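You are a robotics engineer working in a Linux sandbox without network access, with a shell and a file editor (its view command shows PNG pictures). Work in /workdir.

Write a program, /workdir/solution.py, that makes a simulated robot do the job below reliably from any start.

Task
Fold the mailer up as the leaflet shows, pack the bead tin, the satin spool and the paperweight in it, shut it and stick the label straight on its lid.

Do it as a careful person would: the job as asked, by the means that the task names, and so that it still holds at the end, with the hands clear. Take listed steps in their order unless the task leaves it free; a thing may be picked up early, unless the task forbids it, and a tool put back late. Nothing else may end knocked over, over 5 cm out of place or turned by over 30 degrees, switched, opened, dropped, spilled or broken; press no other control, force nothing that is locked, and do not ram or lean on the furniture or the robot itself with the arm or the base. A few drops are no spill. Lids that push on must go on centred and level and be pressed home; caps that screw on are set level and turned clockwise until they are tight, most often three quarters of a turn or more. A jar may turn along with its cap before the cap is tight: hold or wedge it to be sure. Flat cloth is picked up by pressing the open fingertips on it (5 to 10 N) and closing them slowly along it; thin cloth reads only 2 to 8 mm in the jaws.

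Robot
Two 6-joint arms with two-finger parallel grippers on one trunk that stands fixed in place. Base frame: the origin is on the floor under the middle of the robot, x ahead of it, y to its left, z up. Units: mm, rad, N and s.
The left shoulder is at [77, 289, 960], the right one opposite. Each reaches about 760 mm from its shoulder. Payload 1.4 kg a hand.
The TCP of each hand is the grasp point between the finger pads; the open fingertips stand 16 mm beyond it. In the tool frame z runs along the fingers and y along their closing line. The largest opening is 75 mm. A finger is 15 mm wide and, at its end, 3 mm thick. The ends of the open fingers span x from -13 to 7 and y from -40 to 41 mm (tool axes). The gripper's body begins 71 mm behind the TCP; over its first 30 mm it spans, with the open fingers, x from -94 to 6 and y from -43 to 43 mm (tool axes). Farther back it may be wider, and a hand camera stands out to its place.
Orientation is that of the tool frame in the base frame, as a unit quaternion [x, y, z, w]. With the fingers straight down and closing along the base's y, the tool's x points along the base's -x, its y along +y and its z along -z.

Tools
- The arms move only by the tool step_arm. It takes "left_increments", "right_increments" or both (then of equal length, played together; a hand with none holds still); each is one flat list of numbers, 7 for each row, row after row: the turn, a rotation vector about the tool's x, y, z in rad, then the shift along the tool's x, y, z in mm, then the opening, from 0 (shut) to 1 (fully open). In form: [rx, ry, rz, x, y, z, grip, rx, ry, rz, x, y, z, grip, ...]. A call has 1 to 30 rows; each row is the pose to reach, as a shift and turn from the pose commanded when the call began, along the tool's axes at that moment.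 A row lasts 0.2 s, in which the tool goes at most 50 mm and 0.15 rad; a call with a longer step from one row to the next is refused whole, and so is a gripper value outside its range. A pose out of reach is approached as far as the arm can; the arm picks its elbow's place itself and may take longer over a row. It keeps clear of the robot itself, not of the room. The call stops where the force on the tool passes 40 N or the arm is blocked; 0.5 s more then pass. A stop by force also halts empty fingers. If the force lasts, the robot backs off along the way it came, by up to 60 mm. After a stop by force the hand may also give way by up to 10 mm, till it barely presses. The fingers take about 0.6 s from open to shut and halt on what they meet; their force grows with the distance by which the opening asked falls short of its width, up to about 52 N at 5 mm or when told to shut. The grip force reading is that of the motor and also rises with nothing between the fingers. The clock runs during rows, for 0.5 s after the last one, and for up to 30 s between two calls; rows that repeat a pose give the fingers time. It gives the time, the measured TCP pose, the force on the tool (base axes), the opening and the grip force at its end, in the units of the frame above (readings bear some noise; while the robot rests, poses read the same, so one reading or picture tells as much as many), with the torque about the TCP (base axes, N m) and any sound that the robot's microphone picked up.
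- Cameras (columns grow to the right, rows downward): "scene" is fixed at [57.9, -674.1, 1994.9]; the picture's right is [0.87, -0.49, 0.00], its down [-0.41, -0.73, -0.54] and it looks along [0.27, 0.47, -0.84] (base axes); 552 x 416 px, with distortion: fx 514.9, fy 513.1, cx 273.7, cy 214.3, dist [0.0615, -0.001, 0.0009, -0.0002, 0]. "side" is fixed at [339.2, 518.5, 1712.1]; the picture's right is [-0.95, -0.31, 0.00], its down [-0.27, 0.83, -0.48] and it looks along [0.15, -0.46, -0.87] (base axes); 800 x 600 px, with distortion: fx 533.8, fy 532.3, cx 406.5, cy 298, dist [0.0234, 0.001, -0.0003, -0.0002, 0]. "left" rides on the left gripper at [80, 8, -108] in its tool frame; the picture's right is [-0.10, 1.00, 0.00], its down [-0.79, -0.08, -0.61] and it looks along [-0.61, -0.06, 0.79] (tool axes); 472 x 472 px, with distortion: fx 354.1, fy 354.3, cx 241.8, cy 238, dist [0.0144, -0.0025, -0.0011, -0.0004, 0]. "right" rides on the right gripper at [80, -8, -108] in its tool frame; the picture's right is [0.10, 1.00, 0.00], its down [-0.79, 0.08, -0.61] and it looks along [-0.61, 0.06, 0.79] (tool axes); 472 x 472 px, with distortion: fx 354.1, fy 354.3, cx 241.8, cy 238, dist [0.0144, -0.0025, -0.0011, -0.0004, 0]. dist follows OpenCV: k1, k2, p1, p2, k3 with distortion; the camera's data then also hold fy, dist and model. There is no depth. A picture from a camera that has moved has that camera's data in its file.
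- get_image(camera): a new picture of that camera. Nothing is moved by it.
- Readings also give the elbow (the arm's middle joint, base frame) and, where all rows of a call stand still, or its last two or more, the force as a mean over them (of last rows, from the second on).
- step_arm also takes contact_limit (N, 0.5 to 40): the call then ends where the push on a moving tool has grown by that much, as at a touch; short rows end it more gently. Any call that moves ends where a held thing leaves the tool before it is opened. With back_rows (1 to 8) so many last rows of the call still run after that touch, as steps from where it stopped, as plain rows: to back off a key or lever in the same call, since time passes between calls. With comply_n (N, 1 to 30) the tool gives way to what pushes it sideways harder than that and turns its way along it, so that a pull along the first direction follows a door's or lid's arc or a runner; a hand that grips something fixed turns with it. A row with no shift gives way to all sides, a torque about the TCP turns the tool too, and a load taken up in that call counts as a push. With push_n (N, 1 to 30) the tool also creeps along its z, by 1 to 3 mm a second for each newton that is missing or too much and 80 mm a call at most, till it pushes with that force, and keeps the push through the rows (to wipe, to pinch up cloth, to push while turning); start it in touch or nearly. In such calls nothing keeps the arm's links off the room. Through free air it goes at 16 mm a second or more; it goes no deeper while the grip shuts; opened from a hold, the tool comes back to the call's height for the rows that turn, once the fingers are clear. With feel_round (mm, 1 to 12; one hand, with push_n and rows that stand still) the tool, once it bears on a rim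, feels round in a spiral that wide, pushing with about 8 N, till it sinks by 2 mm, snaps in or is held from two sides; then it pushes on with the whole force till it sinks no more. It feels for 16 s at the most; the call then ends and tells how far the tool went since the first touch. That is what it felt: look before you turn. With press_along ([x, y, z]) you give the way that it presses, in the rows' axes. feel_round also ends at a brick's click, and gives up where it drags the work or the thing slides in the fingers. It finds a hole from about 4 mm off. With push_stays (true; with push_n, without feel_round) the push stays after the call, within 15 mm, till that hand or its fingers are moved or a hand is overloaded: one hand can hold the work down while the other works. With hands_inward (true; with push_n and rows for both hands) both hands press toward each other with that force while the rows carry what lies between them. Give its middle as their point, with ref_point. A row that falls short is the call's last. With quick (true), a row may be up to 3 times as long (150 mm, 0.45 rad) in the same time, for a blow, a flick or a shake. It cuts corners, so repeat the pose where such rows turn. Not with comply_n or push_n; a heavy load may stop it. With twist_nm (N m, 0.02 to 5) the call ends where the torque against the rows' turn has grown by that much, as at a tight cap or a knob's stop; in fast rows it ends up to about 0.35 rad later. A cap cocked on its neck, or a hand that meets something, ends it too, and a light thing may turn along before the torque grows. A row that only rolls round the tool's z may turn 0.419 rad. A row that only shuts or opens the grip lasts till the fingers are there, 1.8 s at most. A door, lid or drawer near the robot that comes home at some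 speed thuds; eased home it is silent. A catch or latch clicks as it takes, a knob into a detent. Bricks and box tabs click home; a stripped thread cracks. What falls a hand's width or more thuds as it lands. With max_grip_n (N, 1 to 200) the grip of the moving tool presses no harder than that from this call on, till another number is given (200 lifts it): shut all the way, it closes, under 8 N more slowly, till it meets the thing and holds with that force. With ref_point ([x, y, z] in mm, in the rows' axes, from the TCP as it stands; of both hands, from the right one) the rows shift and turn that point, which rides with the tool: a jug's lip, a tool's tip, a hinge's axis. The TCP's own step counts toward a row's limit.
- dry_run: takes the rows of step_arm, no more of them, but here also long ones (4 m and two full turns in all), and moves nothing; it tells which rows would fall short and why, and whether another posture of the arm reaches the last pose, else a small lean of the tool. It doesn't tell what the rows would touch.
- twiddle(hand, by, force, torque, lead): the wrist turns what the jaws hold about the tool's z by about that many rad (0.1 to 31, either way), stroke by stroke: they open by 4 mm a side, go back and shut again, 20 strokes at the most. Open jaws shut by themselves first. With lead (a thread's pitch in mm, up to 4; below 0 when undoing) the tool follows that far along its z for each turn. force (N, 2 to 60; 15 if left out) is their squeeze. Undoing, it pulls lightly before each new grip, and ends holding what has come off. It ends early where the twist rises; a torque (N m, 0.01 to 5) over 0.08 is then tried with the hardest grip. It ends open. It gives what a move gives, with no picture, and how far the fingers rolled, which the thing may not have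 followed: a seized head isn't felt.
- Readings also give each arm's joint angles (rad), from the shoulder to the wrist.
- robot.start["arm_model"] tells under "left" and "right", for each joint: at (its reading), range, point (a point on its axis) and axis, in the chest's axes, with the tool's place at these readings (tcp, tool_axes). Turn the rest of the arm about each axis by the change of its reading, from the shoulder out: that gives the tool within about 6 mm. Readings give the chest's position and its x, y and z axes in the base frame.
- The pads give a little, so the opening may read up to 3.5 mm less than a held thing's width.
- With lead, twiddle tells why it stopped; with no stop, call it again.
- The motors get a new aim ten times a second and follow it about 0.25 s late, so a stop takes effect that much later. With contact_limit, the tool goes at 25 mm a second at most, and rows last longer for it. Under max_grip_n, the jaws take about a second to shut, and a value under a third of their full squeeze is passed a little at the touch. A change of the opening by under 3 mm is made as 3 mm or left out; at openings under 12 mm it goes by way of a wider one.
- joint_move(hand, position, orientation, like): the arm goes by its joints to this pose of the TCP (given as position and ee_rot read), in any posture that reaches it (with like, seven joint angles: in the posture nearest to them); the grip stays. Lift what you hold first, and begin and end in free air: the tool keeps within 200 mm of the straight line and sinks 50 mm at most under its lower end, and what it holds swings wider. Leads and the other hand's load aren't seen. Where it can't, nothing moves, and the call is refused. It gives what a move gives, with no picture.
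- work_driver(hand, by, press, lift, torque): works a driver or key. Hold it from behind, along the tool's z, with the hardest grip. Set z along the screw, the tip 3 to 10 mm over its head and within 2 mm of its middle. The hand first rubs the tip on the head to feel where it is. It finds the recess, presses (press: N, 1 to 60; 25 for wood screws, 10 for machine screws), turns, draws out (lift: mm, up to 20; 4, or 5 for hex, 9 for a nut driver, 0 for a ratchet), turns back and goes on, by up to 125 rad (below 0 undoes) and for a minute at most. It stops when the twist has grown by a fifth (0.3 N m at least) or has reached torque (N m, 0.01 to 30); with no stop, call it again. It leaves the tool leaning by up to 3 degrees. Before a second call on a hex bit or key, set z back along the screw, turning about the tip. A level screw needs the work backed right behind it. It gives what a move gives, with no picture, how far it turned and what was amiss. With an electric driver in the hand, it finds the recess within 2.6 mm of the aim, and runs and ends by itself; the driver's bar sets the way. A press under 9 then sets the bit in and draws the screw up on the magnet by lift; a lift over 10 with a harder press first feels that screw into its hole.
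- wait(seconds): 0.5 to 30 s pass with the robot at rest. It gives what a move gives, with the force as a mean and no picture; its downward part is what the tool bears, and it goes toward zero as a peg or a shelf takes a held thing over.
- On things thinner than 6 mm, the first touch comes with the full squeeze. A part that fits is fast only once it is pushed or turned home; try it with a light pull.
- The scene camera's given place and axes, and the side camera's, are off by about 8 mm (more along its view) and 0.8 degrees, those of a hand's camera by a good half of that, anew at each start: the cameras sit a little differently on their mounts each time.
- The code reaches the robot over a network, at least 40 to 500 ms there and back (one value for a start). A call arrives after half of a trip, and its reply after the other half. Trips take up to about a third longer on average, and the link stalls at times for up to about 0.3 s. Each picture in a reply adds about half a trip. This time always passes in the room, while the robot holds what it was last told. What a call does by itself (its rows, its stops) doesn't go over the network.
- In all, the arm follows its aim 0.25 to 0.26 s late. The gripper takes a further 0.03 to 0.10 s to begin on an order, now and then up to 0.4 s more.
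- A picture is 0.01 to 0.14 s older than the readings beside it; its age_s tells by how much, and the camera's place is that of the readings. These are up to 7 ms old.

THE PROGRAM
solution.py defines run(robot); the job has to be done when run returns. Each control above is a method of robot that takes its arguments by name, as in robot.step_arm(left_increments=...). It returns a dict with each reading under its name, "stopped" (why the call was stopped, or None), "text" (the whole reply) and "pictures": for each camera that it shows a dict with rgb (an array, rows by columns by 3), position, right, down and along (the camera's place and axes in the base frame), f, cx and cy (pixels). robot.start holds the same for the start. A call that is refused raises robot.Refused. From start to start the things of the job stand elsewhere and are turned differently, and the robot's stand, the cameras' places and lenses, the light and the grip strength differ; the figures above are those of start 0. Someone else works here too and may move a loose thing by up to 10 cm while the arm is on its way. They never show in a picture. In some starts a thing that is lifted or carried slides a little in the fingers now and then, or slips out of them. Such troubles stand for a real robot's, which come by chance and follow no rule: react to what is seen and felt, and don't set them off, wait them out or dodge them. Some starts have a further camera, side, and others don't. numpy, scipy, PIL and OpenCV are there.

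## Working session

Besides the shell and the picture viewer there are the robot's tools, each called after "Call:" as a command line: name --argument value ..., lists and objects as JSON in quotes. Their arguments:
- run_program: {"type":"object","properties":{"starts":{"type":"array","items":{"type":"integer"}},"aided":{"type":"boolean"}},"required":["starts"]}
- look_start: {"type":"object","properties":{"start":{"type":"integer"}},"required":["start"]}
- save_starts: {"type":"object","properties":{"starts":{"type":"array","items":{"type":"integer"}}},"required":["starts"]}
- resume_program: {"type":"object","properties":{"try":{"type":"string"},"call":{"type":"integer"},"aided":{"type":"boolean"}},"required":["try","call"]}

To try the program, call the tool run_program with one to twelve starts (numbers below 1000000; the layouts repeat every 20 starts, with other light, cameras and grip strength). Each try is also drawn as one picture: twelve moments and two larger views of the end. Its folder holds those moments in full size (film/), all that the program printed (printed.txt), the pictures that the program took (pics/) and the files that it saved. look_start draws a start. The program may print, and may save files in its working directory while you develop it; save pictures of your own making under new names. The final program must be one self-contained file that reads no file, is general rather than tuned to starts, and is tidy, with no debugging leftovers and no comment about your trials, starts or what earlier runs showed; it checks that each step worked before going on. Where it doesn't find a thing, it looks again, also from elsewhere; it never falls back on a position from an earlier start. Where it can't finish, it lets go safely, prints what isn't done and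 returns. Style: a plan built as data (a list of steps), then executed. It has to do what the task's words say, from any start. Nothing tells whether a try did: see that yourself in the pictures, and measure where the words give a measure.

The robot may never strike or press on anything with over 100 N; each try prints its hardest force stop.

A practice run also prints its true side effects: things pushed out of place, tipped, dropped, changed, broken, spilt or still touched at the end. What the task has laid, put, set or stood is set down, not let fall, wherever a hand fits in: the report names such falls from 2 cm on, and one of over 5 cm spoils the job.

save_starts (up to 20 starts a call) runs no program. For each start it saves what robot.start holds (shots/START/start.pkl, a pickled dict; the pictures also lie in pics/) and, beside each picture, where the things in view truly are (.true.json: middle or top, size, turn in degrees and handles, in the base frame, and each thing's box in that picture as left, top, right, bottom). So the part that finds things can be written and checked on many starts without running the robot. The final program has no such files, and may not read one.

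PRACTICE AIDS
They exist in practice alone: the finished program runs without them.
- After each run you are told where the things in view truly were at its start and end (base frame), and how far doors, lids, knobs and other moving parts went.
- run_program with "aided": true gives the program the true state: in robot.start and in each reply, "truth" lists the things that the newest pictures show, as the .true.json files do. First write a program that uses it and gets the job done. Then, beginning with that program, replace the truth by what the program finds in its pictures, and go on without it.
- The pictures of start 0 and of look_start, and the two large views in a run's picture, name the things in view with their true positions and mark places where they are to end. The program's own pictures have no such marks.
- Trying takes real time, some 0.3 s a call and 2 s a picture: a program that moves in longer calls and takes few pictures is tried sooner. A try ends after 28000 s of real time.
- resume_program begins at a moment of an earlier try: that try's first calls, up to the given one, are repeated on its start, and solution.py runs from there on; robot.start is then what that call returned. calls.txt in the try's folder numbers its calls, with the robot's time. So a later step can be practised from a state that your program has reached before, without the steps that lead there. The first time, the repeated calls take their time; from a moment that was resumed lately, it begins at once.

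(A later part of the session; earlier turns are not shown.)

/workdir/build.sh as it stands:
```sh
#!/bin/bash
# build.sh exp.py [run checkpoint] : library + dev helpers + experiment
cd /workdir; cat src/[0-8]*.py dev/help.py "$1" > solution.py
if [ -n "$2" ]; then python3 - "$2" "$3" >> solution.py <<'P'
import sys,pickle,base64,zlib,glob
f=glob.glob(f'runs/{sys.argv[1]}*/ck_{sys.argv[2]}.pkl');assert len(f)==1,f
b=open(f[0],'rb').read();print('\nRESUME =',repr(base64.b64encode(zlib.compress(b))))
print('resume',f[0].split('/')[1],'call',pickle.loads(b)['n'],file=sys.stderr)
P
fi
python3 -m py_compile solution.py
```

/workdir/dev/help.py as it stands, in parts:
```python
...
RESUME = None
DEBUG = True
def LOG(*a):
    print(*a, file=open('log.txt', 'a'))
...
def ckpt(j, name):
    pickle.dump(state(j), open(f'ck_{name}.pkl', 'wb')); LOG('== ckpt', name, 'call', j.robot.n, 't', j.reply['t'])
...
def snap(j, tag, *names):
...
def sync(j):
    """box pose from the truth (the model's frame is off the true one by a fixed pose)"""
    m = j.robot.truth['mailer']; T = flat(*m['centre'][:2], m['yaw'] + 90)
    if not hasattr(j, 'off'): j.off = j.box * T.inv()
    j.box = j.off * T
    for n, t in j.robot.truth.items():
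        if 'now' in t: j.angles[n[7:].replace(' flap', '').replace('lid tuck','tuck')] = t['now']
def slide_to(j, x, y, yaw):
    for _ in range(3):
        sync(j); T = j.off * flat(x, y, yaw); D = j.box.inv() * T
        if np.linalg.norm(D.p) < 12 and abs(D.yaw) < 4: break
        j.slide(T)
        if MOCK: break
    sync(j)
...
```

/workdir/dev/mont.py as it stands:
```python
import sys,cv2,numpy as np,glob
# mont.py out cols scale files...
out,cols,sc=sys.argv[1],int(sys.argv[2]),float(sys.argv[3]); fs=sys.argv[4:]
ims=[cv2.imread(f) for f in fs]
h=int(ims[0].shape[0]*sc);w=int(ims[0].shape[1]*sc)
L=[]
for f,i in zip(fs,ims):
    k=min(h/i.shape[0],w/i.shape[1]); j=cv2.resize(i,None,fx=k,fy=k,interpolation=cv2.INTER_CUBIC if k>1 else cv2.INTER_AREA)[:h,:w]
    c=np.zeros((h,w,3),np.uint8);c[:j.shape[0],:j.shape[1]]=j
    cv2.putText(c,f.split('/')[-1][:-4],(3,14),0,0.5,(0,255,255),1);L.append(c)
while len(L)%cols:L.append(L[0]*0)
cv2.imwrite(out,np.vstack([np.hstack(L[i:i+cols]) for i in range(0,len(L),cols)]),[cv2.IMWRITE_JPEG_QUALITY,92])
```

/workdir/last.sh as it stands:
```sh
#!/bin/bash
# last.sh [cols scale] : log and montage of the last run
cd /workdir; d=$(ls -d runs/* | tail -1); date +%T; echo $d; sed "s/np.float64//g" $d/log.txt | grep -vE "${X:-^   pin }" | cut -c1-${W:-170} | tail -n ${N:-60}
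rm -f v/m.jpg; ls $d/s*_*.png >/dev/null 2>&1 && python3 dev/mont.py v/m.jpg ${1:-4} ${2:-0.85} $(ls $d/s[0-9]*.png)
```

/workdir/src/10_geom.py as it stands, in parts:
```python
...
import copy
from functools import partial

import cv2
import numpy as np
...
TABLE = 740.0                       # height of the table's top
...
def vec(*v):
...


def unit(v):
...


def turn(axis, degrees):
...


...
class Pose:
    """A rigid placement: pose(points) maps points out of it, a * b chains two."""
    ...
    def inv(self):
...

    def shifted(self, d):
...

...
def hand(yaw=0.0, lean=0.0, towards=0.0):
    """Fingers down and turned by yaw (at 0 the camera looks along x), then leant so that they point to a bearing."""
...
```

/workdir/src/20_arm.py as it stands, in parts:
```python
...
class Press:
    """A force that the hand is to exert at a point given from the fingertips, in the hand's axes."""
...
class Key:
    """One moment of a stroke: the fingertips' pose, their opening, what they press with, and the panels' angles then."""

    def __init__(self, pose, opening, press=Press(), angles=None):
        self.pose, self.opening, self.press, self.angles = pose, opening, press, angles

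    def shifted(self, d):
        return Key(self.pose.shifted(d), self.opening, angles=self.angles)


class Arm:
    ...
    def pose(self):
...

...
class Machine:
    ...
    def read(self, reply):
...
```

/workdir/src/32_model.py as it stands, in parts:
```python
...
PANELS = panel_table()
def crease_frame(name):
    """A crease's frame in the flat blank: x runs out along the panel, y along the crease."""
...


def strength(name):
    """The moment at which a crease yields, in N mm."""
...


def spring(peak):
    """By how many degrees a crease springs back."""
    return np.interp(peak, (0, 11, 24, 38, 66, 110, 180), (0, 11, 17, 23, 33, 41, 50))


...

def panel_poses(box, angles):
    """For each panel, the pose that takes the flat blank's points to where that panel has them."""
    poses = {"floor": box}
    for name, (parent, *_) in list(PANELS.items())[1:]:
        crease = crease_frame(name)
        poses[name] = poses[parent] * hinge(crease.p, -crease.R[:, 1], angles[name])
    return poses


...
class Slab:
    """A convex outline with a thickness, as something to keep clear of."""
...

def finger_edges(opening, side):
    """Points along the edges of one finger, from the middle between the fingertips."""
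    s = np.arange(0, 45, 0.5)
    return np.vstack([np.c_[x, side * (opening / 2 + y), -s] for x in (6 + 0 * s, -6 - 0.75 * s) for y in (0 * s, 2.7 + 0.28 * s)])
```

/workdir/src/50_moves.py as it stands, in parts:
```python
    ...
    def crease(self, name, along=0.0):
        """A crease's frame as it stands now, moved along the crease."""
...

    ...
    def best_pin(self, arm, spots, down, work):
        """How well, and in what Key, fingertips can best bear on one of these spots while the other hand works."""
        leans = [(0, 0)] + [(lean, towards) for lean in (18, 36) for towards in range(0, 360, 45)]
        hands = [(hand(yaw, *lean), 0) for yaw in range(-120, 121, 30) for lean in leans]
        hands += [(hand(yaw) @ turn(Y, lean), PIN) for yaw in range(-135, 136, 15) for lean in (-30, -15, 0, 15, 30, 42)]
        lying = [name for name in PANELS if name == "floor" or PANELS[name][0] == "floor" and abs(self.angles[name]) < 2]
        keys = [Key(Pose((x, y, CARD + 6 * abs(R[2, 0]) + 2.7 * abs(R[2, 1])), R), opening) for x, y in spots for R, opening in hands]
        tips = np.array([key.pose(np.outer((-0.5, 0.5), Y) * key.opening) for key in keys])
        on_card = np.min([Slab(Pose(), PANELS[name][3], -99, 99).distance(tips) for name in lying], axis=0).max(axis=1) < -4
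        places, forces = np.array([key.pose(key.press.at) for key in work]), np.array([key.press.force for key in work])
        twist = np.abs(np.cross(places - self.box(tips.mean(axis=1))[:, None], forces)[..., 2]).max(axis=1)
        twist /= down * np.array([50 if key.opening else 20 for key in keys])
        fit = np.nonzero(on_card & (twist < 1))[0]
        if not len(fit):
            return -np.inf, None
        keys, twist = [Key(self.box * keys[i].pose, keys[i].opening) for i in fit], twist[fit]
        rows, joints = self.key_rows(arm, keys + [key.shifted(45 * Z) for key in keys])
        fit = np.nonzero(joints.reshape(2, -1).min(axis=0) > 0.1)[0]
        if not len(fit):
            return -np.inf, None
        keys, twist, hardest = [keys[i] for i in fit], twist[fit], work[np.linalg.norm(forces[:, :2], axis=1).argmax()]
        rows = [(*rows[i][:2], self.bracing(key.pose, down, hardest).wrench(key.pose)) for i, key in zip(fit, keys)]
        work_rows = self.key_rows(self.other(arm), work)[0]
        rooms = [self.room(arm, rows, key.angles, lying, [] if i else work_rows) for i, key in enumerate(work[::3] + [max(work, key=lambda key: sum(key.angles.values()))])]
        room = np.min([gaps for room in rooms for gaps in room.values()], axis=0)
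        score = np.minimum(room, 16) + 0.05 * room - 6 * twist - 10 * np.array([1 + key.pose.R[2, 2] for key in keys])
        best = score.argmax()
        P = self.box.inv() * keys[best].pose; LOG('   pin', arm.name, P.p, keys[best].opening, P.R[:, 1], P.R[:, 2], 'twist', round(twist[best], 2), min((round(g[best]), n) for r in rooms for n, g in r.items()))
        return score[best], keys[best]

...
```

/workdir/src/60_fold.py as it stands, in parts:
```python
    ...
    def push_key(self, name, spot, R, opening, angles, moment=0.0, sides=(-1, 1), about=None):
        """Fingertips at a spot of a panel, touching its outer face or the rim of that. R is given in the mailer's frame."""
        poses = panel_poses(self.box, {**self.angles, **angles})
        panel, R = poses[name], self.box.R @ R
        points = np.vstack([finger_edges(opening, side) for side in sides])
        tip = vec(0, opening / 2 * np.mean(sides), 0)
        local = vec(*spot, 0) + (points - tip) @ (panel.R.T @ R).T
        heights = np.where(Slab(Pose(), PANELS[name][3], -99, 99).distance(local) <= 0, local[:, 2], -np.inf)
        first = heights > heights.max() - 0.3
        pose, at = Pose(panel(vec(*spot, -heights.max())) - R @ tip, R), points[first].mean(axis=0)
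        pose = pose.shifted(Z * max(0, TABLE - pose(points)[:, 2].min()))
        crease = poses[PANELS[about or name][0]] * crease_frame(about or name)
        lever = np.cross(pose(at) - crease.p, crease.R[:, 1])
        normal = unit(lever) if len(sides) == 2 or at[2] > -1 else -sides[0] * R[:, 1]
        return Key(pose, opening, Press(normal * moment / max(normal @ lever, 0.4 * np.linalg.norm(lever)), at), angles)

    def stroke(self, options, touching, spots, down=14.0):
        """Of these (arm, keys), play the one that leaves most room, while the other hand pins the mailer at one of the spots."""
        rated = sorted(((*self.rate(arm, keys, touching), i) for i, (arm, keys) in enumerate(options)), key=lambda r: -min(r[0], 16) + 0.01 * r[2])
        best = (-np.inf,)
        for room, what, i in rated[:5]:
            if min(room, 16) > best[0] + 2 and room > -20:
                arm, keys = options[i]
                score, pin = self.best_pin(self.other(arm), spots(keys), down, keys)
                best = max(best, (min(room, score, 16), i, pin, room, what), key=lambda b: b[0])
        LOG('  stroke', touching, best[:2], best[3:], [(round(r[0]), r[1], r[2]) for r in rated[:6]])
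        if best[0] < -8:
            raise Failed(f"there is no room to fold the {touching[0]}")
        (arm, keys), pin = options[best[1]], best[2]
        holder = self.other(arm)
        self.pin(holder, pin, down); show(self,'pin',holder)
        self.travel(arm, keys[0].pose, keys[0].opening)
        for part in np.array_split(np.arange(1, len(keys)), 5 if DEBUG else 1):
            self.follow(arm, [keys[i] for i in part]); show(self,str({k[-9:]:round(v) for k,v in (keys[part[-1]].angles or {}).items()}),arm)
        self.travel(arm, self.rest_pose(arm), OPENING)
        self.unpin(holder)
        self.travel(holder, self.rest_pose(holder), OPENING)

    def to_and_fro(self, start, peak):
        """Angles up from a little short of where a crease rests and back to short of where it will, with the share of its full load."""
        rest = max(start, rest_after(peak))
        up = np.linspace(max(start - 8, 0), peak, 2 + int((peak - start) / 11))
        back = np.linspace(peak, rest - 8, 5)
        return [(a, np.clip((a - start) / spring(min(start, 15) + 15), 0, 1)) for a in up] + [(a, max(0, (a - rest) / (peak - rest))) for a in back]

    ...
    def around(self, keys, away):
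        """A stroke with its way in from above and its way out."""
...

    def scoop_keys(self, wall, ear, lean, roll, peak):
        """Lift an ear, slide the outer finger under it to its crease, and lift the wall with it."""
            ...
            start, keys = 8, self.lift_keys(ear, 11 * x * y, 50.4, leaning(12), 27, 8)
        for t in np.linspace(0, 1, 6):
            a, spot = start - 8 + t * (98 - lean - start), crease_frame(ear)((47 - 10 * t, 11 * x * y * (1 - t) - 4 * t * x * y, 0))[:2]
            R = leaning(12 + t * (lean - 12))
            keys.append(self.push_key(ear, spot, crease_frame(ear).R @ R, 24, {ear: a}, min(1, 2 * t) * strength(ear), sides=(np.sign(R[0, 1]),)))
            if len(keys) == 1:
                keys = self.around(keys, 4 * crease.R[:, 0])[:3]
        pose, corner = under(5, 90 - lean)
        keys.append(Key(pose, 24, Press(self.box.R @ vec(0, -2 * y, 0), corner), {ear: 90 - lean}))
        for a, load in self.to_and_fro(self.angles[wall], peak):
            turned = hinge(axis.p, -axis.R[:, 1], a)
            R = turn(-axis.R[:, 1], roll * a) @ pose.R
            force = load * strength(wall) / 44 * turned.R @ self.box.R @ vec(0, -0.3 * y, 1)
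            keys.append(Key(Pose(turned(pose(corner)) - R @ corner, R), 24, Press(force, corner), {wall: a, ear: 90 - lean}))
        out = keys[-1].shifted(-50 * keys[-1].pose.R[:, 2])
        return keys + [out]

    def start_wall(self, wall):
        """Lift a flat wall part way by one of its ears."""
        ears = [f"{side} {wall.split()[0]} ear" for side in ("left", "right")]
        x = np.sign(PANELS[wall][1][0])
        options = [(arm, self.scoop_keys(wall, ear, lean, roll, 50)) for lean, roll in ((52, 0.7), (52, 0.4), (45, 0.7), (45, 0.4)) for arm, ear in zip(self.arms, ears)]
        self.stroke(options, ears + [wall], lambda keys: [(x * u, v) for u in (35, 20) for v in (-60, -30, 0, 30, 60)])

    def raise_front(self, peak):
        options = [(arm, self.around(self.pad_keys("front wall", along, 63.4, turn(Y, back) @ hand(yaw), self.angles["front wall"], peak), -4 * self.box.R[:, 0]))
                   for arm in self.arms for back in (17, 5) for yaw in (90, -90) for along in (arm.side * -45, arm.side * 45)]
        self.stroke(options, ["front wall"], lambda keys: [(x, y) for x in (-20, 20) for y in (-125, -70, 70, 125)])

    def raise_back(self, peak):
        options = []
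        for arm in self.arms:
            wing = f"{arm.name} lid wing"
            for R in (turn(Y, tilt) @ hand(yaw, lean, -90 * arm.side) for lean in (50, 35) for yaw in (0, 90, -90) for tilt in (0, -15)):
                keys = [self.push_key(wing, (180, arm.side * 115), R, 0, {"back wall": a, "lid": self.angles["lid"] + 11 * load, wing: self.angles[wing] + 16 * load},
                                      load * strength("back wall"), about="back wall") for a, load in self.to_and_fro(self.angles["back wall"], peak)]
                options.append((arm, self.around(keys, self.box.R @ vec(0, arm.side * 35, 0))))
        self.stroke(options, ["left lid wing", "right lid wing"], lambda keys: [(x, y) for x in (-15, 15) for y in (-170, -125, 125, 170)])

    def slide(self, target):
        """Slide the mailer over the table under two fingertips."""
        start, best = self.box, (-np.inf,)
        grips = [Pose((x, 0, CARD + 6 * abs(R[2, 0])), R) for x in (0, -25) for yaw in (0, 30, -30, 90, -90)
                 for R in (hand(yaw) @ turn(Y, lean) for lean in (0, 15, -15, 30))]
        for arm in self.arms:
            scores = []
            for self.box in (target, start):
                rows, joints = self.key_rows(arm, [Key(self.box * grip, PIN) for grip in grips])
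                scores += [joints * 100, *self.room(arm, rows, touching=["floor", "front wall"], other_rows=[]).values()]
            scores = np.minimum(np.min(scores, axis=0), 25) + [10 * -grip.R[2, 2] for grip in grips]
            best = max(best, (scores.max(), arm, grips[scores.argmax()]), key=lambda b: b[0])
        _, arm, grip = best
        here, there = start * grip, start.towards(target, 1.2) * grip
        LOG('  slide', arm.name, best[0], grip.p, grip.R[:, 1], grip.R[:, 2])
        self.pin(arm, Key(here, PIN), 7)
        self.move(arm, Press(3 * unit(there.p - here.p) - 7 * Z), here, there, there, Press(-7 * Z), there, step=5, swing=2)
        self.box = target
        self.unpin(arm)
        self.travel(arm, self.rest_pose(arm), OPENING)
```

Call:
resume_program --try "037_start14" --call 89 --aided true

```text
start 14: the program ran to its end; ended at 334 s after 41 calls; force stops 0; side effects: none; picture: runs/038_start14/film.png
truly, at the start (base frame, mm): mailer middle [356.0, 108.0, 741.0], turned -88.0 degrees; bead tin middle [399.0, -214.0, 758.0], turned -74.0 degrees; mailer inside top [360.0, 108.0, 743.0], turned -88.0 degrees; satin spool middle [312.0, -230.0, 758.0], turned -74.0 degrees; paperweight middle [482.0, -185.0, 758.0], turned -68.0 degrees; label middle [371.0, 424.0, 815.0], turned -107.0 degrees; mailer left outer wall middle [352.0, 228.0, 741.0], turned to -0.0 degrees (shut 90.0, open 0.0); mailer left wall top middle [350.0, 263.0, 741.0], turned to 0.0 degrees (shut 90.0, open 0.0); mailer left front ear middle [268.0, 213.0, 741.0], turned to -0.0 degrees (shut 90.0, open 0.0); mailer left back ear middle [436.0, 220.0, 741.0], turned to 0.0 degrees (shut 90.0, open 0.0); mailer front wall middle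 [271.0, 105.0, 741.0], turned to 0.0 degrees (shut 90.0, open 0.0); mailer left inner wall middle [349.0, 297.0, 741.0], turned to 0.0 degrees (shut 90.0, open 0.0); mailer back wall middle [442.0, 111.0, 741.0], turned to -0.0 degrees (shut 90.0, open 0.0); mailer left lid wing middle [522.0, 215.0, 741.0], turned to 0.0 degrees (shut 90.0, open 0.0); mailer lid middle [526.0, 115.0, 741.0], turned to -0.0 degrees (shut 90.0, open 0.0); mailer right outer wall middle [361.0, -12.0, 741.0], turned to -0.0 degrees (shut 90.0, open 0.0)
truly, at the end (base frame, mm): mailer middle [410.0, 95.0, 742.0], turned -86.0 degrees; bead tin middle [399.0, -214.0, 758.0], turned -74.0 degrees; mailer inside top [414.0, 95.0, 743.0], turned -86.0 degrees; satin spool middle [312.0, -230.0, 758.0], turned -74.0 degrees; paperweight middle [482.0, -185.0, 758.0], turned -68.0 degrees; label middle [372.0, 425.0, 815.0], turned -107.0 degrees; label feeder middle [408.0, 414.0, 777.0], turned -107.0 degrees; mailer left inner wall middle [397.0, 284.0, 742.0], turned to -0.0 degrees (shut 90.0, open 0.0); mailer left wall top middle [399.0, 250.0, 742.0], turned to 0.6 degrees (shut 90.0, open 0.0); mailer left front ear middle [320.0, 190.0, 761.0], turned to 47.9 degrees (shut 90.0, open 0.0); order picking board middle [398.0, -209.0, 744.0], turned -74.0 degrees; mailer left outer wall middle [401.0, 215.0, 742.0], turned to 0.0 degrees (shut 90.0, open 0.0); mailer left back ear middle [484.0, 208.0, 755.0], turned to 17.9 degrees (shut 90.0, open 0.0); mailer left lid wing middle [570.0, 207.0, 764.0], turned to 0.0 degrees (shut 90.0, open 0.0); mailer front wall middle [325.0, 89.0, 744.0], turned to 4.4 degrees (shut 90.0, open 0.0); mailer right inner wall middle [423.0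, -94.0, 742.0], turned to -0.1 degrees (shut 90.0, open 0.0)
truly, parts that move: mailer left outer wall turns from 90 (shut) to 0 (open) degrees: -0 at the start, -0.1 to 6 on the way, 0 at the end; mailer left wall top turns from 90 (shut) to 0 (open) degrees: 0 at the start, 0 to 0.8 on the way, 0.6 at the end; mailer left front ear turns from 90 (shut) to 0 (open) degrees: -0 at the start, -0 to 93.7 on the way, 47.9 at the end; mailer left back ear turns from 90 (shut) to 0 (open) degrees: 0 at the start, 0 to 40.1 on the way, 17.9 at the end; mailer front wall turns from 90 (shut) to 0 (open) degrees: 0 at the start, 0 to 6.2 on the way, 4.4 at the end; mailer left inner wall turns from 90 (shut) to 0 (open) degrees: 0 at the start, 0 to 0 on the way, -0 at the end; mailer back wall turns from 90 (shut) to 0 (open) degrees: -0 at the start, -0 to 38 on the way, 11.4 at the end; mailer left lid wing turns from 90 (shut) to 0 (open) degrees: 0 at the start, 0 to 0 on the way, 0 at the end
```

```bash
cd /workdir && N=80 ./last.sh
```

```text
00:57:02
runs/038_start14
  stroke ['left lid wing', 'right lid wing'] ((3.4613213433614898), 13) ((21.905263118856737), 'table') [(22, 'table', 1), (32, 'left lid wing', 7), (28, 'tuck', 10), (17
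92 pin l at[ 16.5 124.3   9. ] err[ 1.5 -0.7  3.8] felt[  0.1  -0.  -14.9] op59.8 | M373,94,741 5 t0 Lwt=0.6 Lbe=18.0 bw=13.1
95 {'back wall': 28, 'lid': 9, ' lid wing': 13} r at[ 169.9 -121.7   57.9] err[ 2.8 -3.2 -1. ] felt[-1.3  0.2  1.1] op0.0 | M373,95,751 5 t6 Lwt=0.7 Low=6.0 Lfe=5.6 Lbe=1
97 {'back wall': 73, 'lid': 11, ' lid wing': 16} r at[  71.2 -115.3  121.9] err[-6.7  1.1 -2.3] felt[-0.2 -0.1 -0.1] op0.0 | M373,94,741 5 t0 Lwt=0.8 Lfe=0.6 Lbe=18.0 bw=
98 {'back wall': 119, 'lid': 11, ' lid wing': 16} r at[ -28.3 -117.2   94.7] err[-8.7 -1.9 -7.5] felt[-0.1 -0.  -0.1] op0.0 | M373,94,742 5 t0 Lwt=0.8 Lfe=0.6 Lbe=18.0
99 {'back wall': 104, 'lid': 4, ' lid wing': 7} r at[  16.1 -114.2  120.1] err[-4.8  1.4 -2.6] felt[ 0.2 -0.1  0.2] op0.0 | M374,94,742 5 t0 Lwt=0.8 Lfe=0.6 Lbe=18.0 bw=9
101 {'back wall': 78, 'lid': 0, ' lid wing': 0} r at[  95.5 -150.8  148.6] err[ 0.2 -0.8 -2.6] felt[ 0.2  0.5 -0.2] op0.0 | M374,94,741 5 t0 Lwt=0.8 Lbe=18.0 bw=9.5
106 snap b | M374,93,742 5 t1 Lwt=0.8 Lbe=18.0
== ckpt back call 106 t 257.0
  slide left 35.0 [0.  0.  2.2] [0. 1. 0.] [ 0.  0. -1.]
  slide left 35.0 [0.  0.  2.2] [0. 1. 0.] [ 0.  0. -1.]
== ckpt slid2 call 118 t 288.1
  stroke ['left front ear', 'right front ear', 'front wall'] ((14.827682377421478), 2) ((14.827682377421478), 'left outer wall') [(15, 'left outer wall', 2), (15, 'left o
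121 pin r at[-34.3   1.2   1.8] err[ 0.7  1.2 -0.4] felt[ -0.3  -0.6 -13.4] op59.8 | M409,96,741 4 t0 Lwt=0.6 Lbe=18.0 bw=11.4
123 {'front ear': 11} l at[-77.2 122.2  12.3] err[-2.7 -0.3 -0.2] felt[ 0.4 -8.2 -1.1] op24.6 | M409,95,741 4 t0 Lwt=0.6 Lfe=10.8 Lbe=18.0 bw=11.3
124 {'front ear': 7} l at[-77.1 126.    7.6] err[-2.6 -1.  -1.5] felt[0.2 0.5 2. ] op23.9 | M409,95,741 4 t0 Lwt=0.6 Lfe=7.7 Lbe=18.0 bw=11.3
125 {'front ear': 38} l at[-96.5  81.4  11.3] err[ 1.4  0.2 -0.2] felt[-0.6 -1.1  0.7] op23.9 | M409,95,741 4 t0 Lwt=0.6 Lfe=35.2 Lbe=17.9 fw=0.6 bw=11.3
126 {'ront wall': 50, 'front ear': 38} l at[-62.8  76.1  55.9] err[15.5 -5.2 11.5] felt[ 0.9 -0.1  1. ] op23.9 | M410,95,741 4 t0 Lwt=0.6 Lfe=93.7 Lbe=17.9 fw=6.2 bw=11.4
127 {'ront wall': 15, 'front ear': 38} l at[-92.2 119.8  52.9] err[-0.1 -0.8 -0.4] felt[0.1 0.3 0.3] op23.9 | M410,95,741 4 t0 Lwt=0.6 Lfe=48.0 Lbe=17.9 fw=4.4 bw=11.4
== ckpt fstart call 130 t 333.8
```

```bash
cd /workdir && python3 - <<'P'
s=open('src/60_fold.py').read()
s=s.replace('''            force = load * strength(wall) / 44 * turned.R @ self.box.R @ vec(0, -0.3 * y, 1)
            keys.append(Key(Pose(turned(pose(corner)) - R @ corner, R), 24, Press(force, corner), {wall: a, ear: 90 - lean}))''',
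'''            force = load * strength(wall) / 40 * turned.R @ self.box.R @ vec(0, -0.8 * y, 1)
            keys.append(Key(Pose(turned(pose(corner)) - R @ corner, R), 24, Press(force, corner), {wall: a, ear: 90 - lean}))''')
s=s.replace('''keys.append(Key(pose, 24, Press(self.box.R @ vec(0, -2 * y, 0), corner), {ear: 90 - lean}))''','''keys += [Key(pose, 24, Press(self.box.R @ vec(0, -push * y, 0), corner), {ear: 90 - lean}) for push in (2, 4)]''')
s=s.replace('''        for a, load in self.to_and_fro(self.angles[wall], peak):
            turned''','''        for a, load in self.to_and_fro(self.angles[wall], peak)[1:]:
            turned''')
s=s.replace('''lambda keys: [(x, y) for x in (-15, 15) for y in (-170, -125, 125, 170)])''','''lambda keys: [(x, y) for x in (-35, -10, 15) for y in (-125, -50, 0, 50, 125)])''')
s=s.replace('''lambda keys: [(x, y) for x in (-20, 20) for y in (-125, -70, 70, 125)])''','''lambda keys: [(x, y) for x in (20, 35, 48) for y in (-50, 0, 50)])''')
s=s.replace("np.array_split(np.arange(1, len(keys)), 5 if DEBUG else 1)","np.array_split(np.arange(1, len(keys)), PARTS)")
open('src/60_fold.py','w').write(s)
s=open('src/50_moves.py').read()
s=s.replace('''        fit = np.nonzero(on_card & (twist < 1))[0]
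''','''        for wall in (name for name in PANELS if PANELS[name][0] == "floor"):
            edge = self.crease(wall)
            lifting = (np.cross(places - edge.p, forces) @ edge.R[:, 1]).max()
            twist = np.maximum(twist, lifting / (60 + 0.7 * down * np.maximum(0, -edge.inv()(self.box(tips))[..., 0]).mean(axis=1)))
        fit = np.nonzero(on_card & (twist < 1))[0]
''')
open('src/50_moves.py','w').write(s)
s=open('dev/help.py').read()
s=s.replace("DEBUG = True","PARTS = 5")
open('dev/help.py','w').write(s)
P
cat > dev/e4.py <<'P'
def experiment(j):
    global PARTS
    L,R=j.arms
    j.angles['back wall']=13.2
    j.raise_back(88); snap(j,'b','side'); sync(j); ckpt(j,'back1')
    if j.angles['back wall']<30: return
    slide_to(j,420,95,0); ckpt(j,'slid2')
    PARTS=14
    j.start_wall('front wall'); sync(j); ckpt(j,'fstart')
    PARTS=5
    if j.angles['front wall']<8: return
    j.raise_front(130); snap(j,'f'); sync(j); ckpt(j,'front')
    j.raise_back(130); snap(j,'b','side'); sync(j); ckpt(j,'back')
P
cat > chk.sh <<'P'
#!/bin/bash
# chk.sh exp run ckpt : build and mock
cd /workdir; ./build.sh "$@" && python3 dev/mock.py ${S:-14} && grep -E "${G:-stroke|slide|travel}" /tmp/mock/log.txt | sed -E 's/np.float64//g; s/\(([-0-9]+\.[0-9])[0-9]+\)/\1/g' | cut -c1-${W:-170}
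P
chmod +x chk.sh; sed -i 's/sed "s\/np.float64\/\/g"/sed -E "s\/np.float64\/\/g; s\/([0-9]\\.[0-9])[0-9]{4,}\/\\1\/g"/' last.sh; G='stroke|slide|travel|  pin ' ./chk.sh dev/e4.py 037 bstart
```

```text
EXC
mock t 161 Traceback (most recent call last):
  File "solution.py", line 1068, in run
  File "solution.py", line 1100, in experiment
  File "solution.py", line 967, in raise_back
  File "solution.py", line 878, in stroke
Failed: there is no room to fold the left lid wing


   pin right [-10.   0.   3.] 0 [-1.   0.  -0.3] [ 0.3 -0.  -1. ] twist 0.69 (41, 'left lid wing')
   pin right [-10.   0.   3.] 0 [-1.   0.  -0.3] [ 0.3 -0.  -1. ] twist 0.66 (31, 'other arm')
   pin right [15.  50.   3.8] 0 [-0.8  0.  -0.6] [ 0.6  0.  -0.8] twist 0.43 (34, 'left lid wing')
   pin right [-10.    0.    3.8] 0 [-0.8 -0.5 -0.3] [ 0.3 -0.  -1. ] twist 0.64 (23, 'lid')
   pin left [-10.   0.   3.] 0 [1.  0.  0.3] [ 0.3 -0.  -1. ] twist 0.69 (32, 'tuck')
  stroke ['left lid wing', 'right lid wing'] (13.4, 1) (21.8, 'table') [(22, 'table', 1), (26, 'left lid wing', 7), (23, 'tuck', 10), (18, 'left lid wing', 11), (22, 'tab
  slide left 35.0 [0.  0.  2.2] [1. 0. 0.] [ 0.  0. -1.]
   pin right [-35.   30.    5.2] 60.0 [-1.  0.  0.] [ 0.   0.5 -0.9] twist 0.84 (10, 'other arm')
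   pin left [-35.  -30.    5.2] 60.0 [-1.   0.3  0. ] [-0.1 -0.5 -0.9] twist 0.84 (14, 'other arm')
   pin right [-35.   30.    5.2] 60.0 [-1.  0.  0.] [ 0.   0.5 -0.9] twist 0.84 (10, 'other arm')
   pin left [-20.  -30.    5.2] 60.0 [-1.   0.3  0. ] [-0.1 -0.5 -0.9] twist 1.0 (15, 'other arm')
   pin right [-35.   30.    5.2] 60.0 [-1.  0.  0.] [ 0.   0.5 -0.9] twist 0.84 (10, 'other arm')
  stroke ['left front ear', 'right front ear', 'front wall'] (8.5, 3) (14.8, 'right outer wall') [(15, 'left outer wall', 2), (15, 'right outer wall', 3), (15, 'left oute
   pin right [20.   0.   5.3] 0 [-0.5  0.7  0.5] [ 0.   0.6 -0.8] twist 0.85 (-3, 'lid')
   pin right [ 20.  -50.    6.2] 60.0 [1.  0.3 0. ] [-0.2  0.6 -0.7] twist 0.85 (-10, 'other arm')
   pin right [20.   0.   5.3] 0 [-0.5  0.7  0.5] [ 0.   0.6 -0.8] twist 0.65 (-3, 'lid')
   pin right [ 20.  -50.    5.2] 60.0 [0.9 0.5 0. ] [-0.3  0.4 -0.9] twist 0.65 (-16, 'other arm')
   pin left [20.   0.   4.1] 0 [-1.   0.   0.2] [-0.2 -0.2 -1. ] twist 0.85 (3, 'other arm')
  stroke ['front wall'] (-2.5, 10) (39.4, 'right front ear') [(40, 'left front ear', 0), (22, 'right front ear', 1), (40, 'left front ear', 4), (22, 'right front ear', 5)
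   pin right [ 15.  -50.    5.2] 60.0 [1.  0.3 0. ] [-0.1  0.5 -0.9] twist 0.36 (-7, 'back wall')
   pin right [ 15.  -50.    5.2] 60.0 [1.  0.3 0. ] [-0.1  0.5 -0.9] twist 0.38 (-7, 'back wall')
   pin right [ 15.  -50.    5.2] 60.0 [1.  0.3 0. ] [-0.1  0.5 -0.9] twist 0.34 (-7, 'back wall')
   pin left [15.  50.   5.2] 60.0 [-1.   0.3  0. ] [-0.1 -0.5 -0.9] twist 0.39 (-7, 'back wall')
   pin left [15.  50.   5.2] 60.0 [-1.   0.3  0. ] [-0.1 -0.5 -0.9] twist 0.36 (-7, 'back wall')
  stroke ['left lid wing', 'right lid wing'] (-10.5, 11) (19.0, 'left lid wing') [(20, 'joints', 5), (32, 'left lid wing', 9), (19, 'left lid wing', 11), (38, 'right lid 
  File "solution.py", line 878, in strokeresume 037_start14 call 89
```

```bash
cd /workdir && python3 - <<'P'
s=open('src/32_model.py').read()
a=s.index('def spring(peak):'); b=s.index('def panel_poses')
s=s[:a]+'''# Card springs back: how far a crease is folded, and where it then rests.
PEAKS, RESTS = (0, 11, 24, 38, 66, 110, 180), (-11, 0, 7, 14, 33, 69, 130)


def rest_after(peak):
    return np.interp(peak, PEAKS, RESTS)


def peak_for(rest):
    return np.interp(rest, RESTS, PEAKS)


'''+s[b:]
open('src/32_model.py','w').write(s)
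s=open('src/60_fold.py').read()
s=s.replace("np.clip((a - start) / spring(min(start, 15) + 15), 0, 1)","np.clip((a - start) / (peak_for(start) - start), 0, 1)")
s=s.replace('''lambda keys: [(x, y) for x in (20, 35, 48) for y in (-50, 0, 50)])''','''lambda keys: [(x, y) for x in (-10, 15, 35) for y in (-125, -50, 0, 50, 125)])''')
open('src/60_fold.py','w').write(s)
P
cat > dev/e4.py <<'P'
def experiment(j):
    global PARTS
    L,R=j.arms
    j.angles['back wall']=13.2
    j.raise_back(95); snap(j,'b','side'); sync(j); ckpt(j,'back1')
    if j.angles['back wall']<30: return
    slide_to(j,420,95,0); ckpt(j,'slid2')
    PARTS=14
    j.start_wall('front wall'); sync(j); ckpt(j,'fstart')
    PARTS=5
    if j.angles['front wall']<8: return
    j.raise_front(95); sync(j); ckpt(j,'front1')
    j.raise_front(130); snap(j,'f'); sync(j); ckpt(j,'front')
    j.raise_back(130); snap(j,'b','side'); sync(j); ckpt(j,'back')
P
./chk.sh dev/e4.py 037 bstart
```

```text
mock t 254 ok
  stroke ['left lid wing', 'right lid wing'] (12.5, 10) (23.7, 'left lid wing') [(22, 'table', 1), (27, 'left lid wing', 7), (24, 'left lid wing', 10), (22, 'table', 13),
  slide left 35.0 [0.  0.  2.2] [1. 0. 0.] [ 0.  0. -1.]
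  stroke ['left front ear', 'right front ear', 'front wall'] (8.5, 3) (14.8, 'right outer wall') [(15, 'left outer wall', 2), (15, 'right outer wall', 3), (15, 'left oute
  stroke ['front wall'] (10.2, 4) (39.7, 'left front ear') [(40, 'left front ear', 0), (22, 'right front ear', 1), (40, 'left front ear', 4), (22, 'right front ear', 5), 
  stroke ['front wall'] (8.2, 4) (39.7, 'left front ear') [(40, 'left front ear', 0), (22, 'right front ear', 1), (40, 'left front ear', 4), (22, 'right front ear', 5), (
  stroke ['left lid wing', 'right lid wing'] (-1.3, 13) (38.4, 'right lid wing') [(17, 'joints', 3), (26, 'left lid wing', 5), (31, 'left lid wing', 9), (20, 'left lid wiresume 037_start14 call 89
```

Call:
resume_program --try "037_start14" --call 89 --aided true

```text
start 14: the program ran to its end; ended at 266 s after 15 calls; force stops 0; side effects: none; picture: runs/039_start14/film.png
truly, at the start (base frame, mm): mailer middle [356.0, 108.0, 741.0], turned -88.0 degrees; bead tin middle [399.0, -214.0, 758.0], turned -74.0 degrees; mailer inside top [360.0, 108.0, 743.0], turned -88.0 degrees; satin spool middle [312.0, -230.0, 758.0], turned -74.0 degrees; paperweight middle [482.0, -185.0, 758.0], turned -68.0 degrees; label middle [371.0, 424.0, 815.0], turned -107.0 degrees; mailer left outer wall middle [352.0, 228.0, 741.0], turned to -0.0 degrees (shut 90.0, open 0.0); mailer left wall top middle [350.0, 263.0, 741.0], turned to 0.0 degrees (shut 90.0, open 0.0); mailer left front ear middle [268.0, 213.0, 741.0], turned to -0.0 degrees (shut 90.0, open 0.0); mailer left back ear middle [436.0, 220.0, 741.0], turned to 0.0 degrees (shut 90.0, open 0.0); mailer front wall middle [271.0, 105.0, 741.0], turned to 0.0 degrees (shut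 90.0, open 0.0); mailer left inner wall middle [349.0, 297.0, 741.0], turned to 0.0 degrees (shut 90.0, open 0.0); mailer back wall middle [442.0, 111.0, 741.0], turned to -0.0 degrees (shut 90.0, open 0.0); mailer left lid wing middle [522.0, 215.0, 741.0], turned to 0.0 degrees (shut 90.0, open 0.0); mailer lid middle [526.0, 115.0, 741.0], turned to -0.0 degrees (shut 90.0, open 0.0); mailer right outer wall middle [361.0, -12.0, 741.0], turned to -0.0 degrees (shut 90.0, open 0.0)
truly, at the end (base frame, mm): mailer middle [373.0, 95.0, 750.0], turned -86.0 degrees; bead tin middle [399.0, -214.0, 758.0], turned -74.0 degrees; mailer inside top [377.0, 95.0, 751.0], turned -86.0 degrees; satin spool middle [312.0, -230.0, 758.0], turned -74.0 degrees; paperweight middle [482.0, -185.0, 758.0], turned -68.0 degrees; label middle [372.0, 425.0, 815.0], turned -107.0 degrees; label feeder middle [408.0, 414.0, 777.0], turned -107.0 degrees; mailer left inner wall middle [360.0, 283.0, 750.0], turned to -0.0 degrees (shut 90.0, open 0.0); mailer left wall top middle [363.0, 249.0, 750.0], turned to -0.0 degrees (shut 90.0, open 0.0); mailer left front ear middle [283.0, 197.0, 763.0], turned to 0.0 degrees (shut 90.0, open 0.0); mailer left outer wall middle [365.0, 214.0, 750.0], turned to -0.0 degrees (shut 90.0, open 0.0); order picking board middle [398.0, -209.0, 744.0], turned -74.0 degrees; mailer left back ear middle [449.0, 207.0, 749.0], turned to 18.0 degrees (shut 90.0, open 0.0); mailer left lid wing middle [535.0, 206.0, 742.0], turned to -0.3 degrees (shut 90.0, open 0.0); mailer front wall middle [289.0, 89.0, 764.0], turned to 0.1 degrees (shut 90.0, open 0.0); mailer right inner wall middle [386.0, -94.0, 750.0], turned to -0.0 degrees (shut 90.0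, open 0.0)
truly, parts that move: mailer left outer wall turns from 90 (shut) to 0 (open) degrees: -0 at the start, -0 to 0.1 on the way, -0 at the end; mailer left wall top turns from 90 (shut) to 0 (open) degrees: 0 at the start, 0 to 0 on the way, -0 at the end; mailer left front ear turns from 90 (shut) to 0 (open) degrees: -0 at the start, -0 to -0 on the way, 0 at the end; mailer left back ear turns from 90 (shut) to 0 (open) degrees: 0 at the start, 0 to 18 on the way, 18 at the end; mailer front wall turns from 90 (shut) to 0 (open) degrees: 0 at the start, 0 to 0.1 on the way, 0.1 at the end; mailer left inner wall turns from 90 (shut) to 0 (open) degrees: 0 at the start, 0 to 0 on the way, -0 at the end; mailer back wall turns from 90 (shut) to 0 (open) degrees: -0 at the start, -0 to 13.3 on the way, 9.6 at the end; mailer left lid wing turns from 90 (shut) to 0 (open) degrees: 0 at the start, -0.8 to 1.6 on the way, -0.3 at the end
```

```bash
cd /workdir && N=80 ./last.sh
```

```text
01:02:35
runs/039_start14
  stroke ['left lid wing', 'right lid wing'] ((12.5), 10) ((23.7), 'left lid wing') [(22, 'table', 1), (27, 'left lid wing', 7), (24, 'left lid wing', 10), (22, 'table', 
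92 pin r at[16.3 51.   3.5] err[ 1.3  1.1 -0.3] felt[ -1.   -1.2 -12.5] op0.0 | M373,95,741 5 t0 Lbe=18.0 bw=13.2
94 {'back wall': 28, 'lid': 7, ' lid wing': 10} l at[186.7 128.3  22.2] err[-3.3  4.  -2.6] felt[-0.2 -0.8  0.9] op0.0 | M372,94,741 4 t0 Lbe=18.0 Llidwg=1.6 bw=13.0
96 {'back wall': 73, 'lid': 11, ' lid wing': 16} l at[ 74.5 116.  120.7] err[-6.4 -0.8 -3. ] felt[-0.5  0.5  1.2] op0.0 | M372,95,741 4 t0 Lbe=18.0 Llidwg=-0.8 bw=8.8 lid
97 {'back wall': 95, 'lid': 11, ' lid wing': 16} l at[ 15.2 115.3 118.1] err[-9.5  0.7 -4.5] felt[-0.2  0.2  0.9] op0.0 | M372,95,741 4 t0 Lbe=18.0 Llidwg=-0.8 bw=8.8 lid
99 {'back wall': 60, 'lid': 1, ' lid wing': 1} l at[134.5 114.2 101.1] err[-1.4 -1.4  1.2] felt[ 0.2 -0.  -0.2] op0.0 | M372,95,741 4 t0 Lbe=18.0 Llidwg=-0.8 bw=8.8 lid=-
100 {'back wall': 49, 'lid': 0, ' lid wing': 0} l at[163.9 148.5 100. ] err[-1.  -1.5 -1.4] felt[-0.3  0.3  0.6] op0.0 | M372,95,741 4 t0 Lbe=18.0 Llidwg=-0.8 bw=8.9 lid=
104 snap b | M373,95,750 4 t9 Lbe=18.0
== ckpt back1 call 104 t 266.2
```

```bash
cd /workdir && W=300 X=zzz ./last.sh | grep -E 'pin|94|96'; ls runs/039_start14 runs/039_start14/film
```

```text
   pin right [15.  50.   3.8] 0 [-0.8  0.  -0.6] [ 0.6  0.  -0.8] twist 0.44 (21, 'left lid wing')
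   pin right [-10.   0.   3.] 0 [-1.   0.  -0.3] [ 0.3 -0.  -1. ] twist 0.66 (18, 'tuck')
   pin right [15.  50.   3.8] 0 [-0.8  0.  -0.6] [ 0.6  0.  -0.8] twist 0.43 (21, 'left lid wing')
   pin left [ 15.  -50.    3.8] 0 [0.8 0.  0.6] [ 0.6  0.  -0.8] twist 0.44 (21, 'right lid wing')
   pin left [ 15.  -50.    5.3] 0 [ 0.7 -0.5  0.5] [ 0.6  0.  -0.8] twist 0.44 (19, 'other arm')
92 pin r at[16.3 51.   3.5] err[ 1.3  1.1 -0.3] felt[ -1.   -1.2 -12.5] op0.0 | M373,95,741 5 t0 Lbe=18.0 bw=13.2
94 {'back wall': 28, 'lid': 7, ' lid wing': 10} l at[186.7 128.3  22.2] err[-3.3  4.  -2.6] felt[-0.2 -0.8  0.9] op0.0 | M372,94,741 4 t0 Lbe=18.0 Llidwg=1.6 bw=13.0
96 {'back wall': 73, 'lid': 11, ' lid wing': 16} l at[ 74.5 116.  120.7] err[-6.4 -0.8 -3. ] felt[-0.5  0.5  1.2] op0.0 | M372,95,741 4 t0 Lbe=18.0 Llidwg=-0.8 bw=8.8 lid=-0.9
runs/039_start14:
calls.txt
ck_back1.pkl
film
film.png
log.txt
pics
printed.txt
s104_b_side.png
solution.py

runs/039_start14/film:
00_185s.png
01_185s.png
02_212s.png
03_212s.png
04_226s.png
05_226s.png
06_239s.png
07_239s.png
08_253s.png
09_253s.png
10_266s.png
11_266s.png
```

View /workdir/runs/039_start14/film.png

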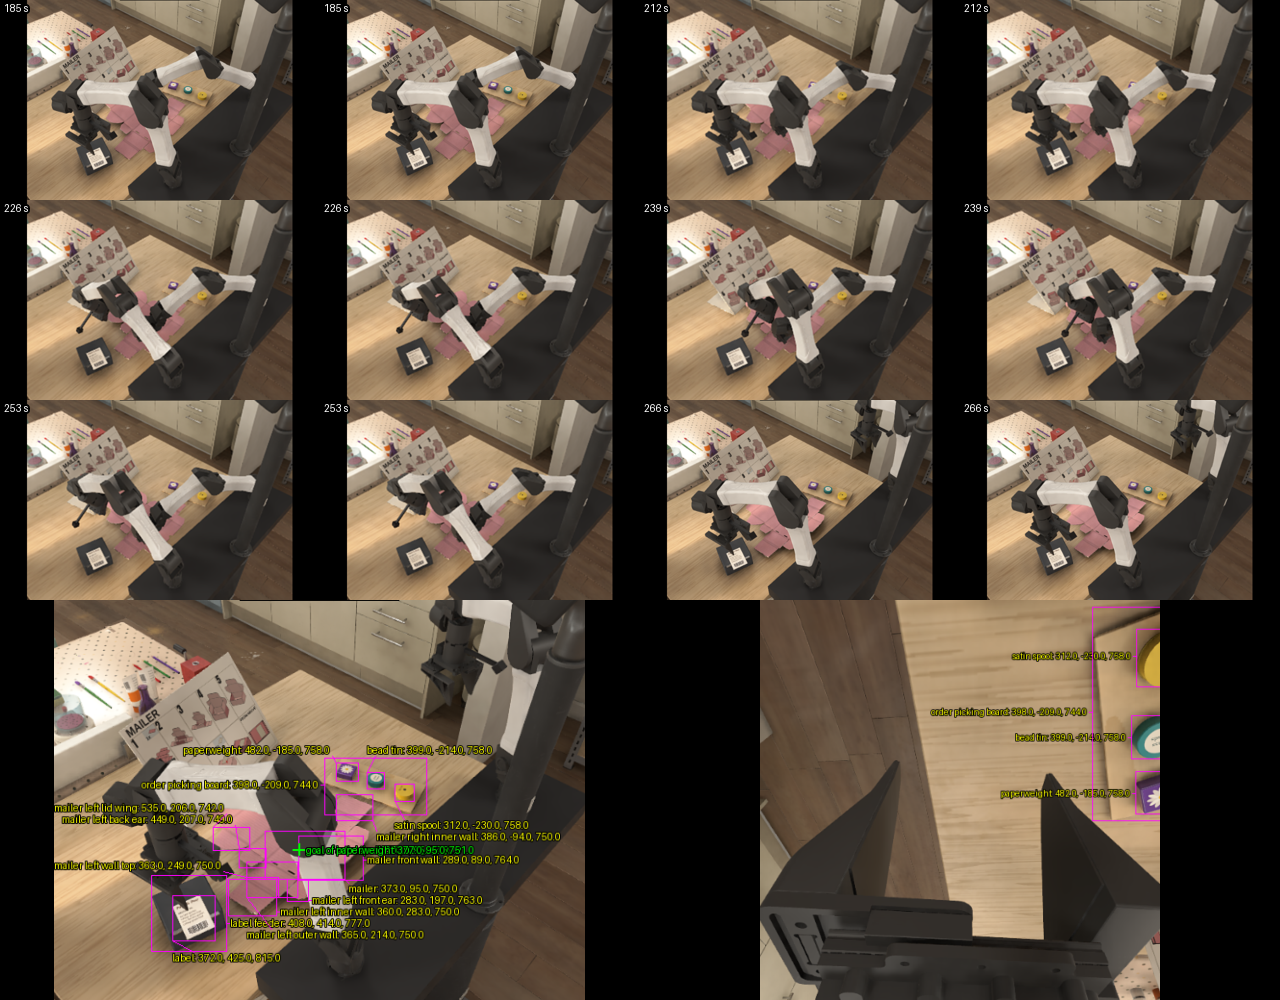

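```bash
cd /workdir && python3 - <<'P'
s=open('src/32_model.py').read()
a=s.index('def finger_edges')
s=s[:a]+'''def finger_edges(opening, side):
    """Points along the edges of one finger, from the middle between the fingertips, and the edges' directions."""
    s = np.arange(0, 45, 0.5)
    edges = np.array([np.c_[x, side * (opening / 2 + y), -s] for x in (6 + 0 * s, -6 - 0.75 * s) for y in (0 * s, 2.7 + 0.28 * s)])
    return np.stack([edges, unit(np.gradient(edges, axis=1))]).reshape(2, -1, 3)
'''
open('src/32_model.py','w').write(s)
s=open('src/20_arm.py').read()
s=s.replace('''    """One moment of a stroke: the fingertips' pose, their opening, what they press with, and the panels' angles then."""

    def __init__(self, pose, opening, press=Press(), angles=None):
        self.pose, self.opening, self.press, self.angles = pose, opening, press, angles
''','''    """One moment of a stroke: the fingertips' pose and opening, what they press with, the panels' angles then, and
    by how many degrees the touch is aslant to the way that the panel goes."""

    def __init__(self, pose, opening, press=Press(), angles=None, slant=0.0):
        self.pose, self.opening, self.press, self.angles, self.slant = pose, opening, press, angles, slant
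''')
open('src/20_arm.py','w').write(s)
s=open('src/60_fold.py').read()
a=s.index("        points = np.vstack([finger_edges"); b=s.index("    def stroke(self")
s=s[:a]+'''        points, directions = np.hstack([finger_edges(opening, side) for side in sides])
        tip, outline = vec(0, opening / 2 * np.mean(sides), 0), Slab(Pose(), PANELS[name][3], -99, 99)
        local = vec(*spot, 0) + (points - tip) @ (panel.R.T @ R).T
        beyond = local[:, :2] @ outline.normals.T - outline.offsets
        heights = np.where(beyond.max(axis=1) <= 0, local[:, 2], -np.inf)
        first = heights.argmax()
        pose, at = Pose(panel(vec(*spot, -heights[first])) - R @ tip, R), points[heights > heights[first] - 0.3].mean(axis=0)
        pose = pose.shifted(Z * max(0, TABLE - pose(points)[:, 2].min()))
        normal = panel.R[:, 2]
        if points[first, 2] < 0:
            rim = panel.R @ np.cross(Z, [*outline.normals[beyond[first].argmax()], 0])
            across = unit(np.cross(rim, R @ directions[first]))
            normal = across * np.sign(across @ normal)
        crease = poses[PANELS[about or name][0]] * crease_frame(about or name)
        lever = np.cross(pose(at) - crease.p, crease.R[:, 1])
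        slant = np.degrees(np.arccos(np.clip(normal @ unit(lever), -1, 1)))
        way = turn(np.cross(normal, lever) + 1e-9, min(slant, 12)) @ normal
        return Key(pose, opening, Press(way * moment / max(way @ lever, 0.4 * np.linalg.norm(lever)), at), angles, slant)

'''+s[b:]
a=s.index("    def raise_back(self, peak):"); b=s.index("    def slide(self")
s=s[:a]+'''    def raise_back(self, peak):
        options = []
        for arm in self.arms:
            wing, path = f"{arm.name} lid wing", self.to_and_fro(self.angles["back wall"], peak)
            for lean, bearing, yaw, roll in product((70, 58), (90, 70, 105), (0, 45, -45, 90, -90), (0, 0.4)):
                keys = [self.push_key(wing, (180, arm.side * 113), turn(Y, roll * (70 - a)) @ hand(yaw, lean, -bearing * arm.side), 0,
                                      {"back wall": a, "lid": self.angles["lid"] + 7 * load, wing: self.angles[wing] + 8 * load},
                                      load * strength("back wall"), about="back wall") for a, load in path]
                options.append((arm, self.around(keys, -35 * keys[0].pose.R[:, 2])))
        options.sort(key=lambda option: max(key.slant for key in option[1]))
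        options = [option for option in options if max(key.slant for key in option[1]) < 40]
        LOG('  slants', [round(max(key.slant for key in o[1])) for o in options])
        self.stroke(options, ["left lid wing", "right lid wing"], lambda keys: [(x, y) for x in (-35, -10, 15) for y in (-125, -50, 0, 50, 125)])

'''+s[b:]
s=s.replace("self.scoop_keys(wall, ear, lean, roll, 50)) for lean, roll in ((52, 0.7), (52, 0.4), (45, 0.7), (45, 0.4))","self.scoop_keys(wall, ear, lean, roll, 68)) for lean, roll in ((52, 0.6), (52, 0.45), (45, 0.6), (45, 0.45))")
open('src/60_fold.py','w').write(s)
s=open('src/10_geom.py').read()
s=s.replace("from functools import partial\n","from functools import partial\nfrom itertools import product\n")
open('src/10_geom.py','w').write(s)
P
cat > dev/e4.py <<'P'
def experiment(j):
    global PARTS
    L,R=j.arms
    PARTS=10
    j.start_wall('back wall'); sync(j); ckpt(j,'bstart')
    PARTS=5
    if j.angles['back wall']<15: return
    j.raise_back(95); snap(j,'b','side'); sync(j); ckpt(j,'back1')
    if j.angles['back wall']<40: return
    slide_to(j,420,95,0); ckpt(j,'slid2')
    PARTS=10
    j.start_wall('front wall'); sync(j); ckpt(j,'fstart')
    PARTS=5
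    if j.angles['front wall']<8: return
    j.raise_front(95); sync(j); ckpt(j,'front1')
    j.raise_front(130); snap(j,'f'); sync(j); ckpt(j,'front')
    j.raise_back(130); snap(j,'b','side'); sync(j); ckpt(j,'back')
P
time G='stroke|slide|travel|slants' ./chk.sh dev/e4.py 036 slid
```

```text
mock t 293 ok
  stroke ['left back ear', 'right back ear', 'back wall'] (9.5, 0) (12.2, 'left lid wing') [(12, 'left lid wing', 0), (12, 'right lid wing', 1), (11, 'left lid wing', 4),
  slants [8, 8, 14, 14, 16, 16, 16, 16, 17, 17, 18, 18, 22, 22, 22, 22, 23, 23, 24, 24, 24, 24, 24, 24, 25, 25, 25, 25, 27, 27, 27, 27, 28, 28, 29, 29, 31, 31, 33, 33, 33
  stroke ['left lid wing', 'right lid wing'] (13.2, 39) (29.5, 'table') [(30, 'table', 39), (3, 'table', 53), (0, 'table', 62), (-4, 'table', 50), (-4, 'table', 51), (-8,
  slide left 35.0 [0.  0.  2.2] [1. 0. 0.] [ 0.  0. -1.]
  stroke ['left front ear', 'right front ear', 'front wall'] (6.3, 7) (14.8, 'right outer wall') [(15, 'right outer wall', 3), (15, 'right outer wall', 7), (15, 'left out
  stroke ['front wall'] (3.4, 0) (39.6, 'left front ear') [(40, 'left front ear', 0), (22, 'right front ear', 1), (40, 'left front ear', 4), (22, 'right front ear', 5), (
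  stroke ['front wall'] (9.3, 4) (39.7, 'left front ear') [(40, 'left front ear', 0), (22, 'right front ear', 1), (40, 'left front ear', 4), (22, 'right front ear', 5), (
  slants [8, 8, 8, 8, 8, 8, 12, 12, 12, 12, 13, 13, 14, 14, 14, 14, 14, 14, 15, 15, 16, 16, 17, 17, 19, 19, 20, 20, 21, 21, 21, 21, 22, 22, 23, 23, 24, 24, 24, 24, 25, 25
  stroke ['left lid wing', 'right lid wing'] (-0.2, 15) (29.6, 'table') [(30, 'table', 15), (28, 'joints', 52), (44, 'right lid wing', 57), (41, 'table', 62), (41, 'tableresume 036_start14 call 77

real	0m56.756s
user	0m56.543s
sys	0m0.323s
```

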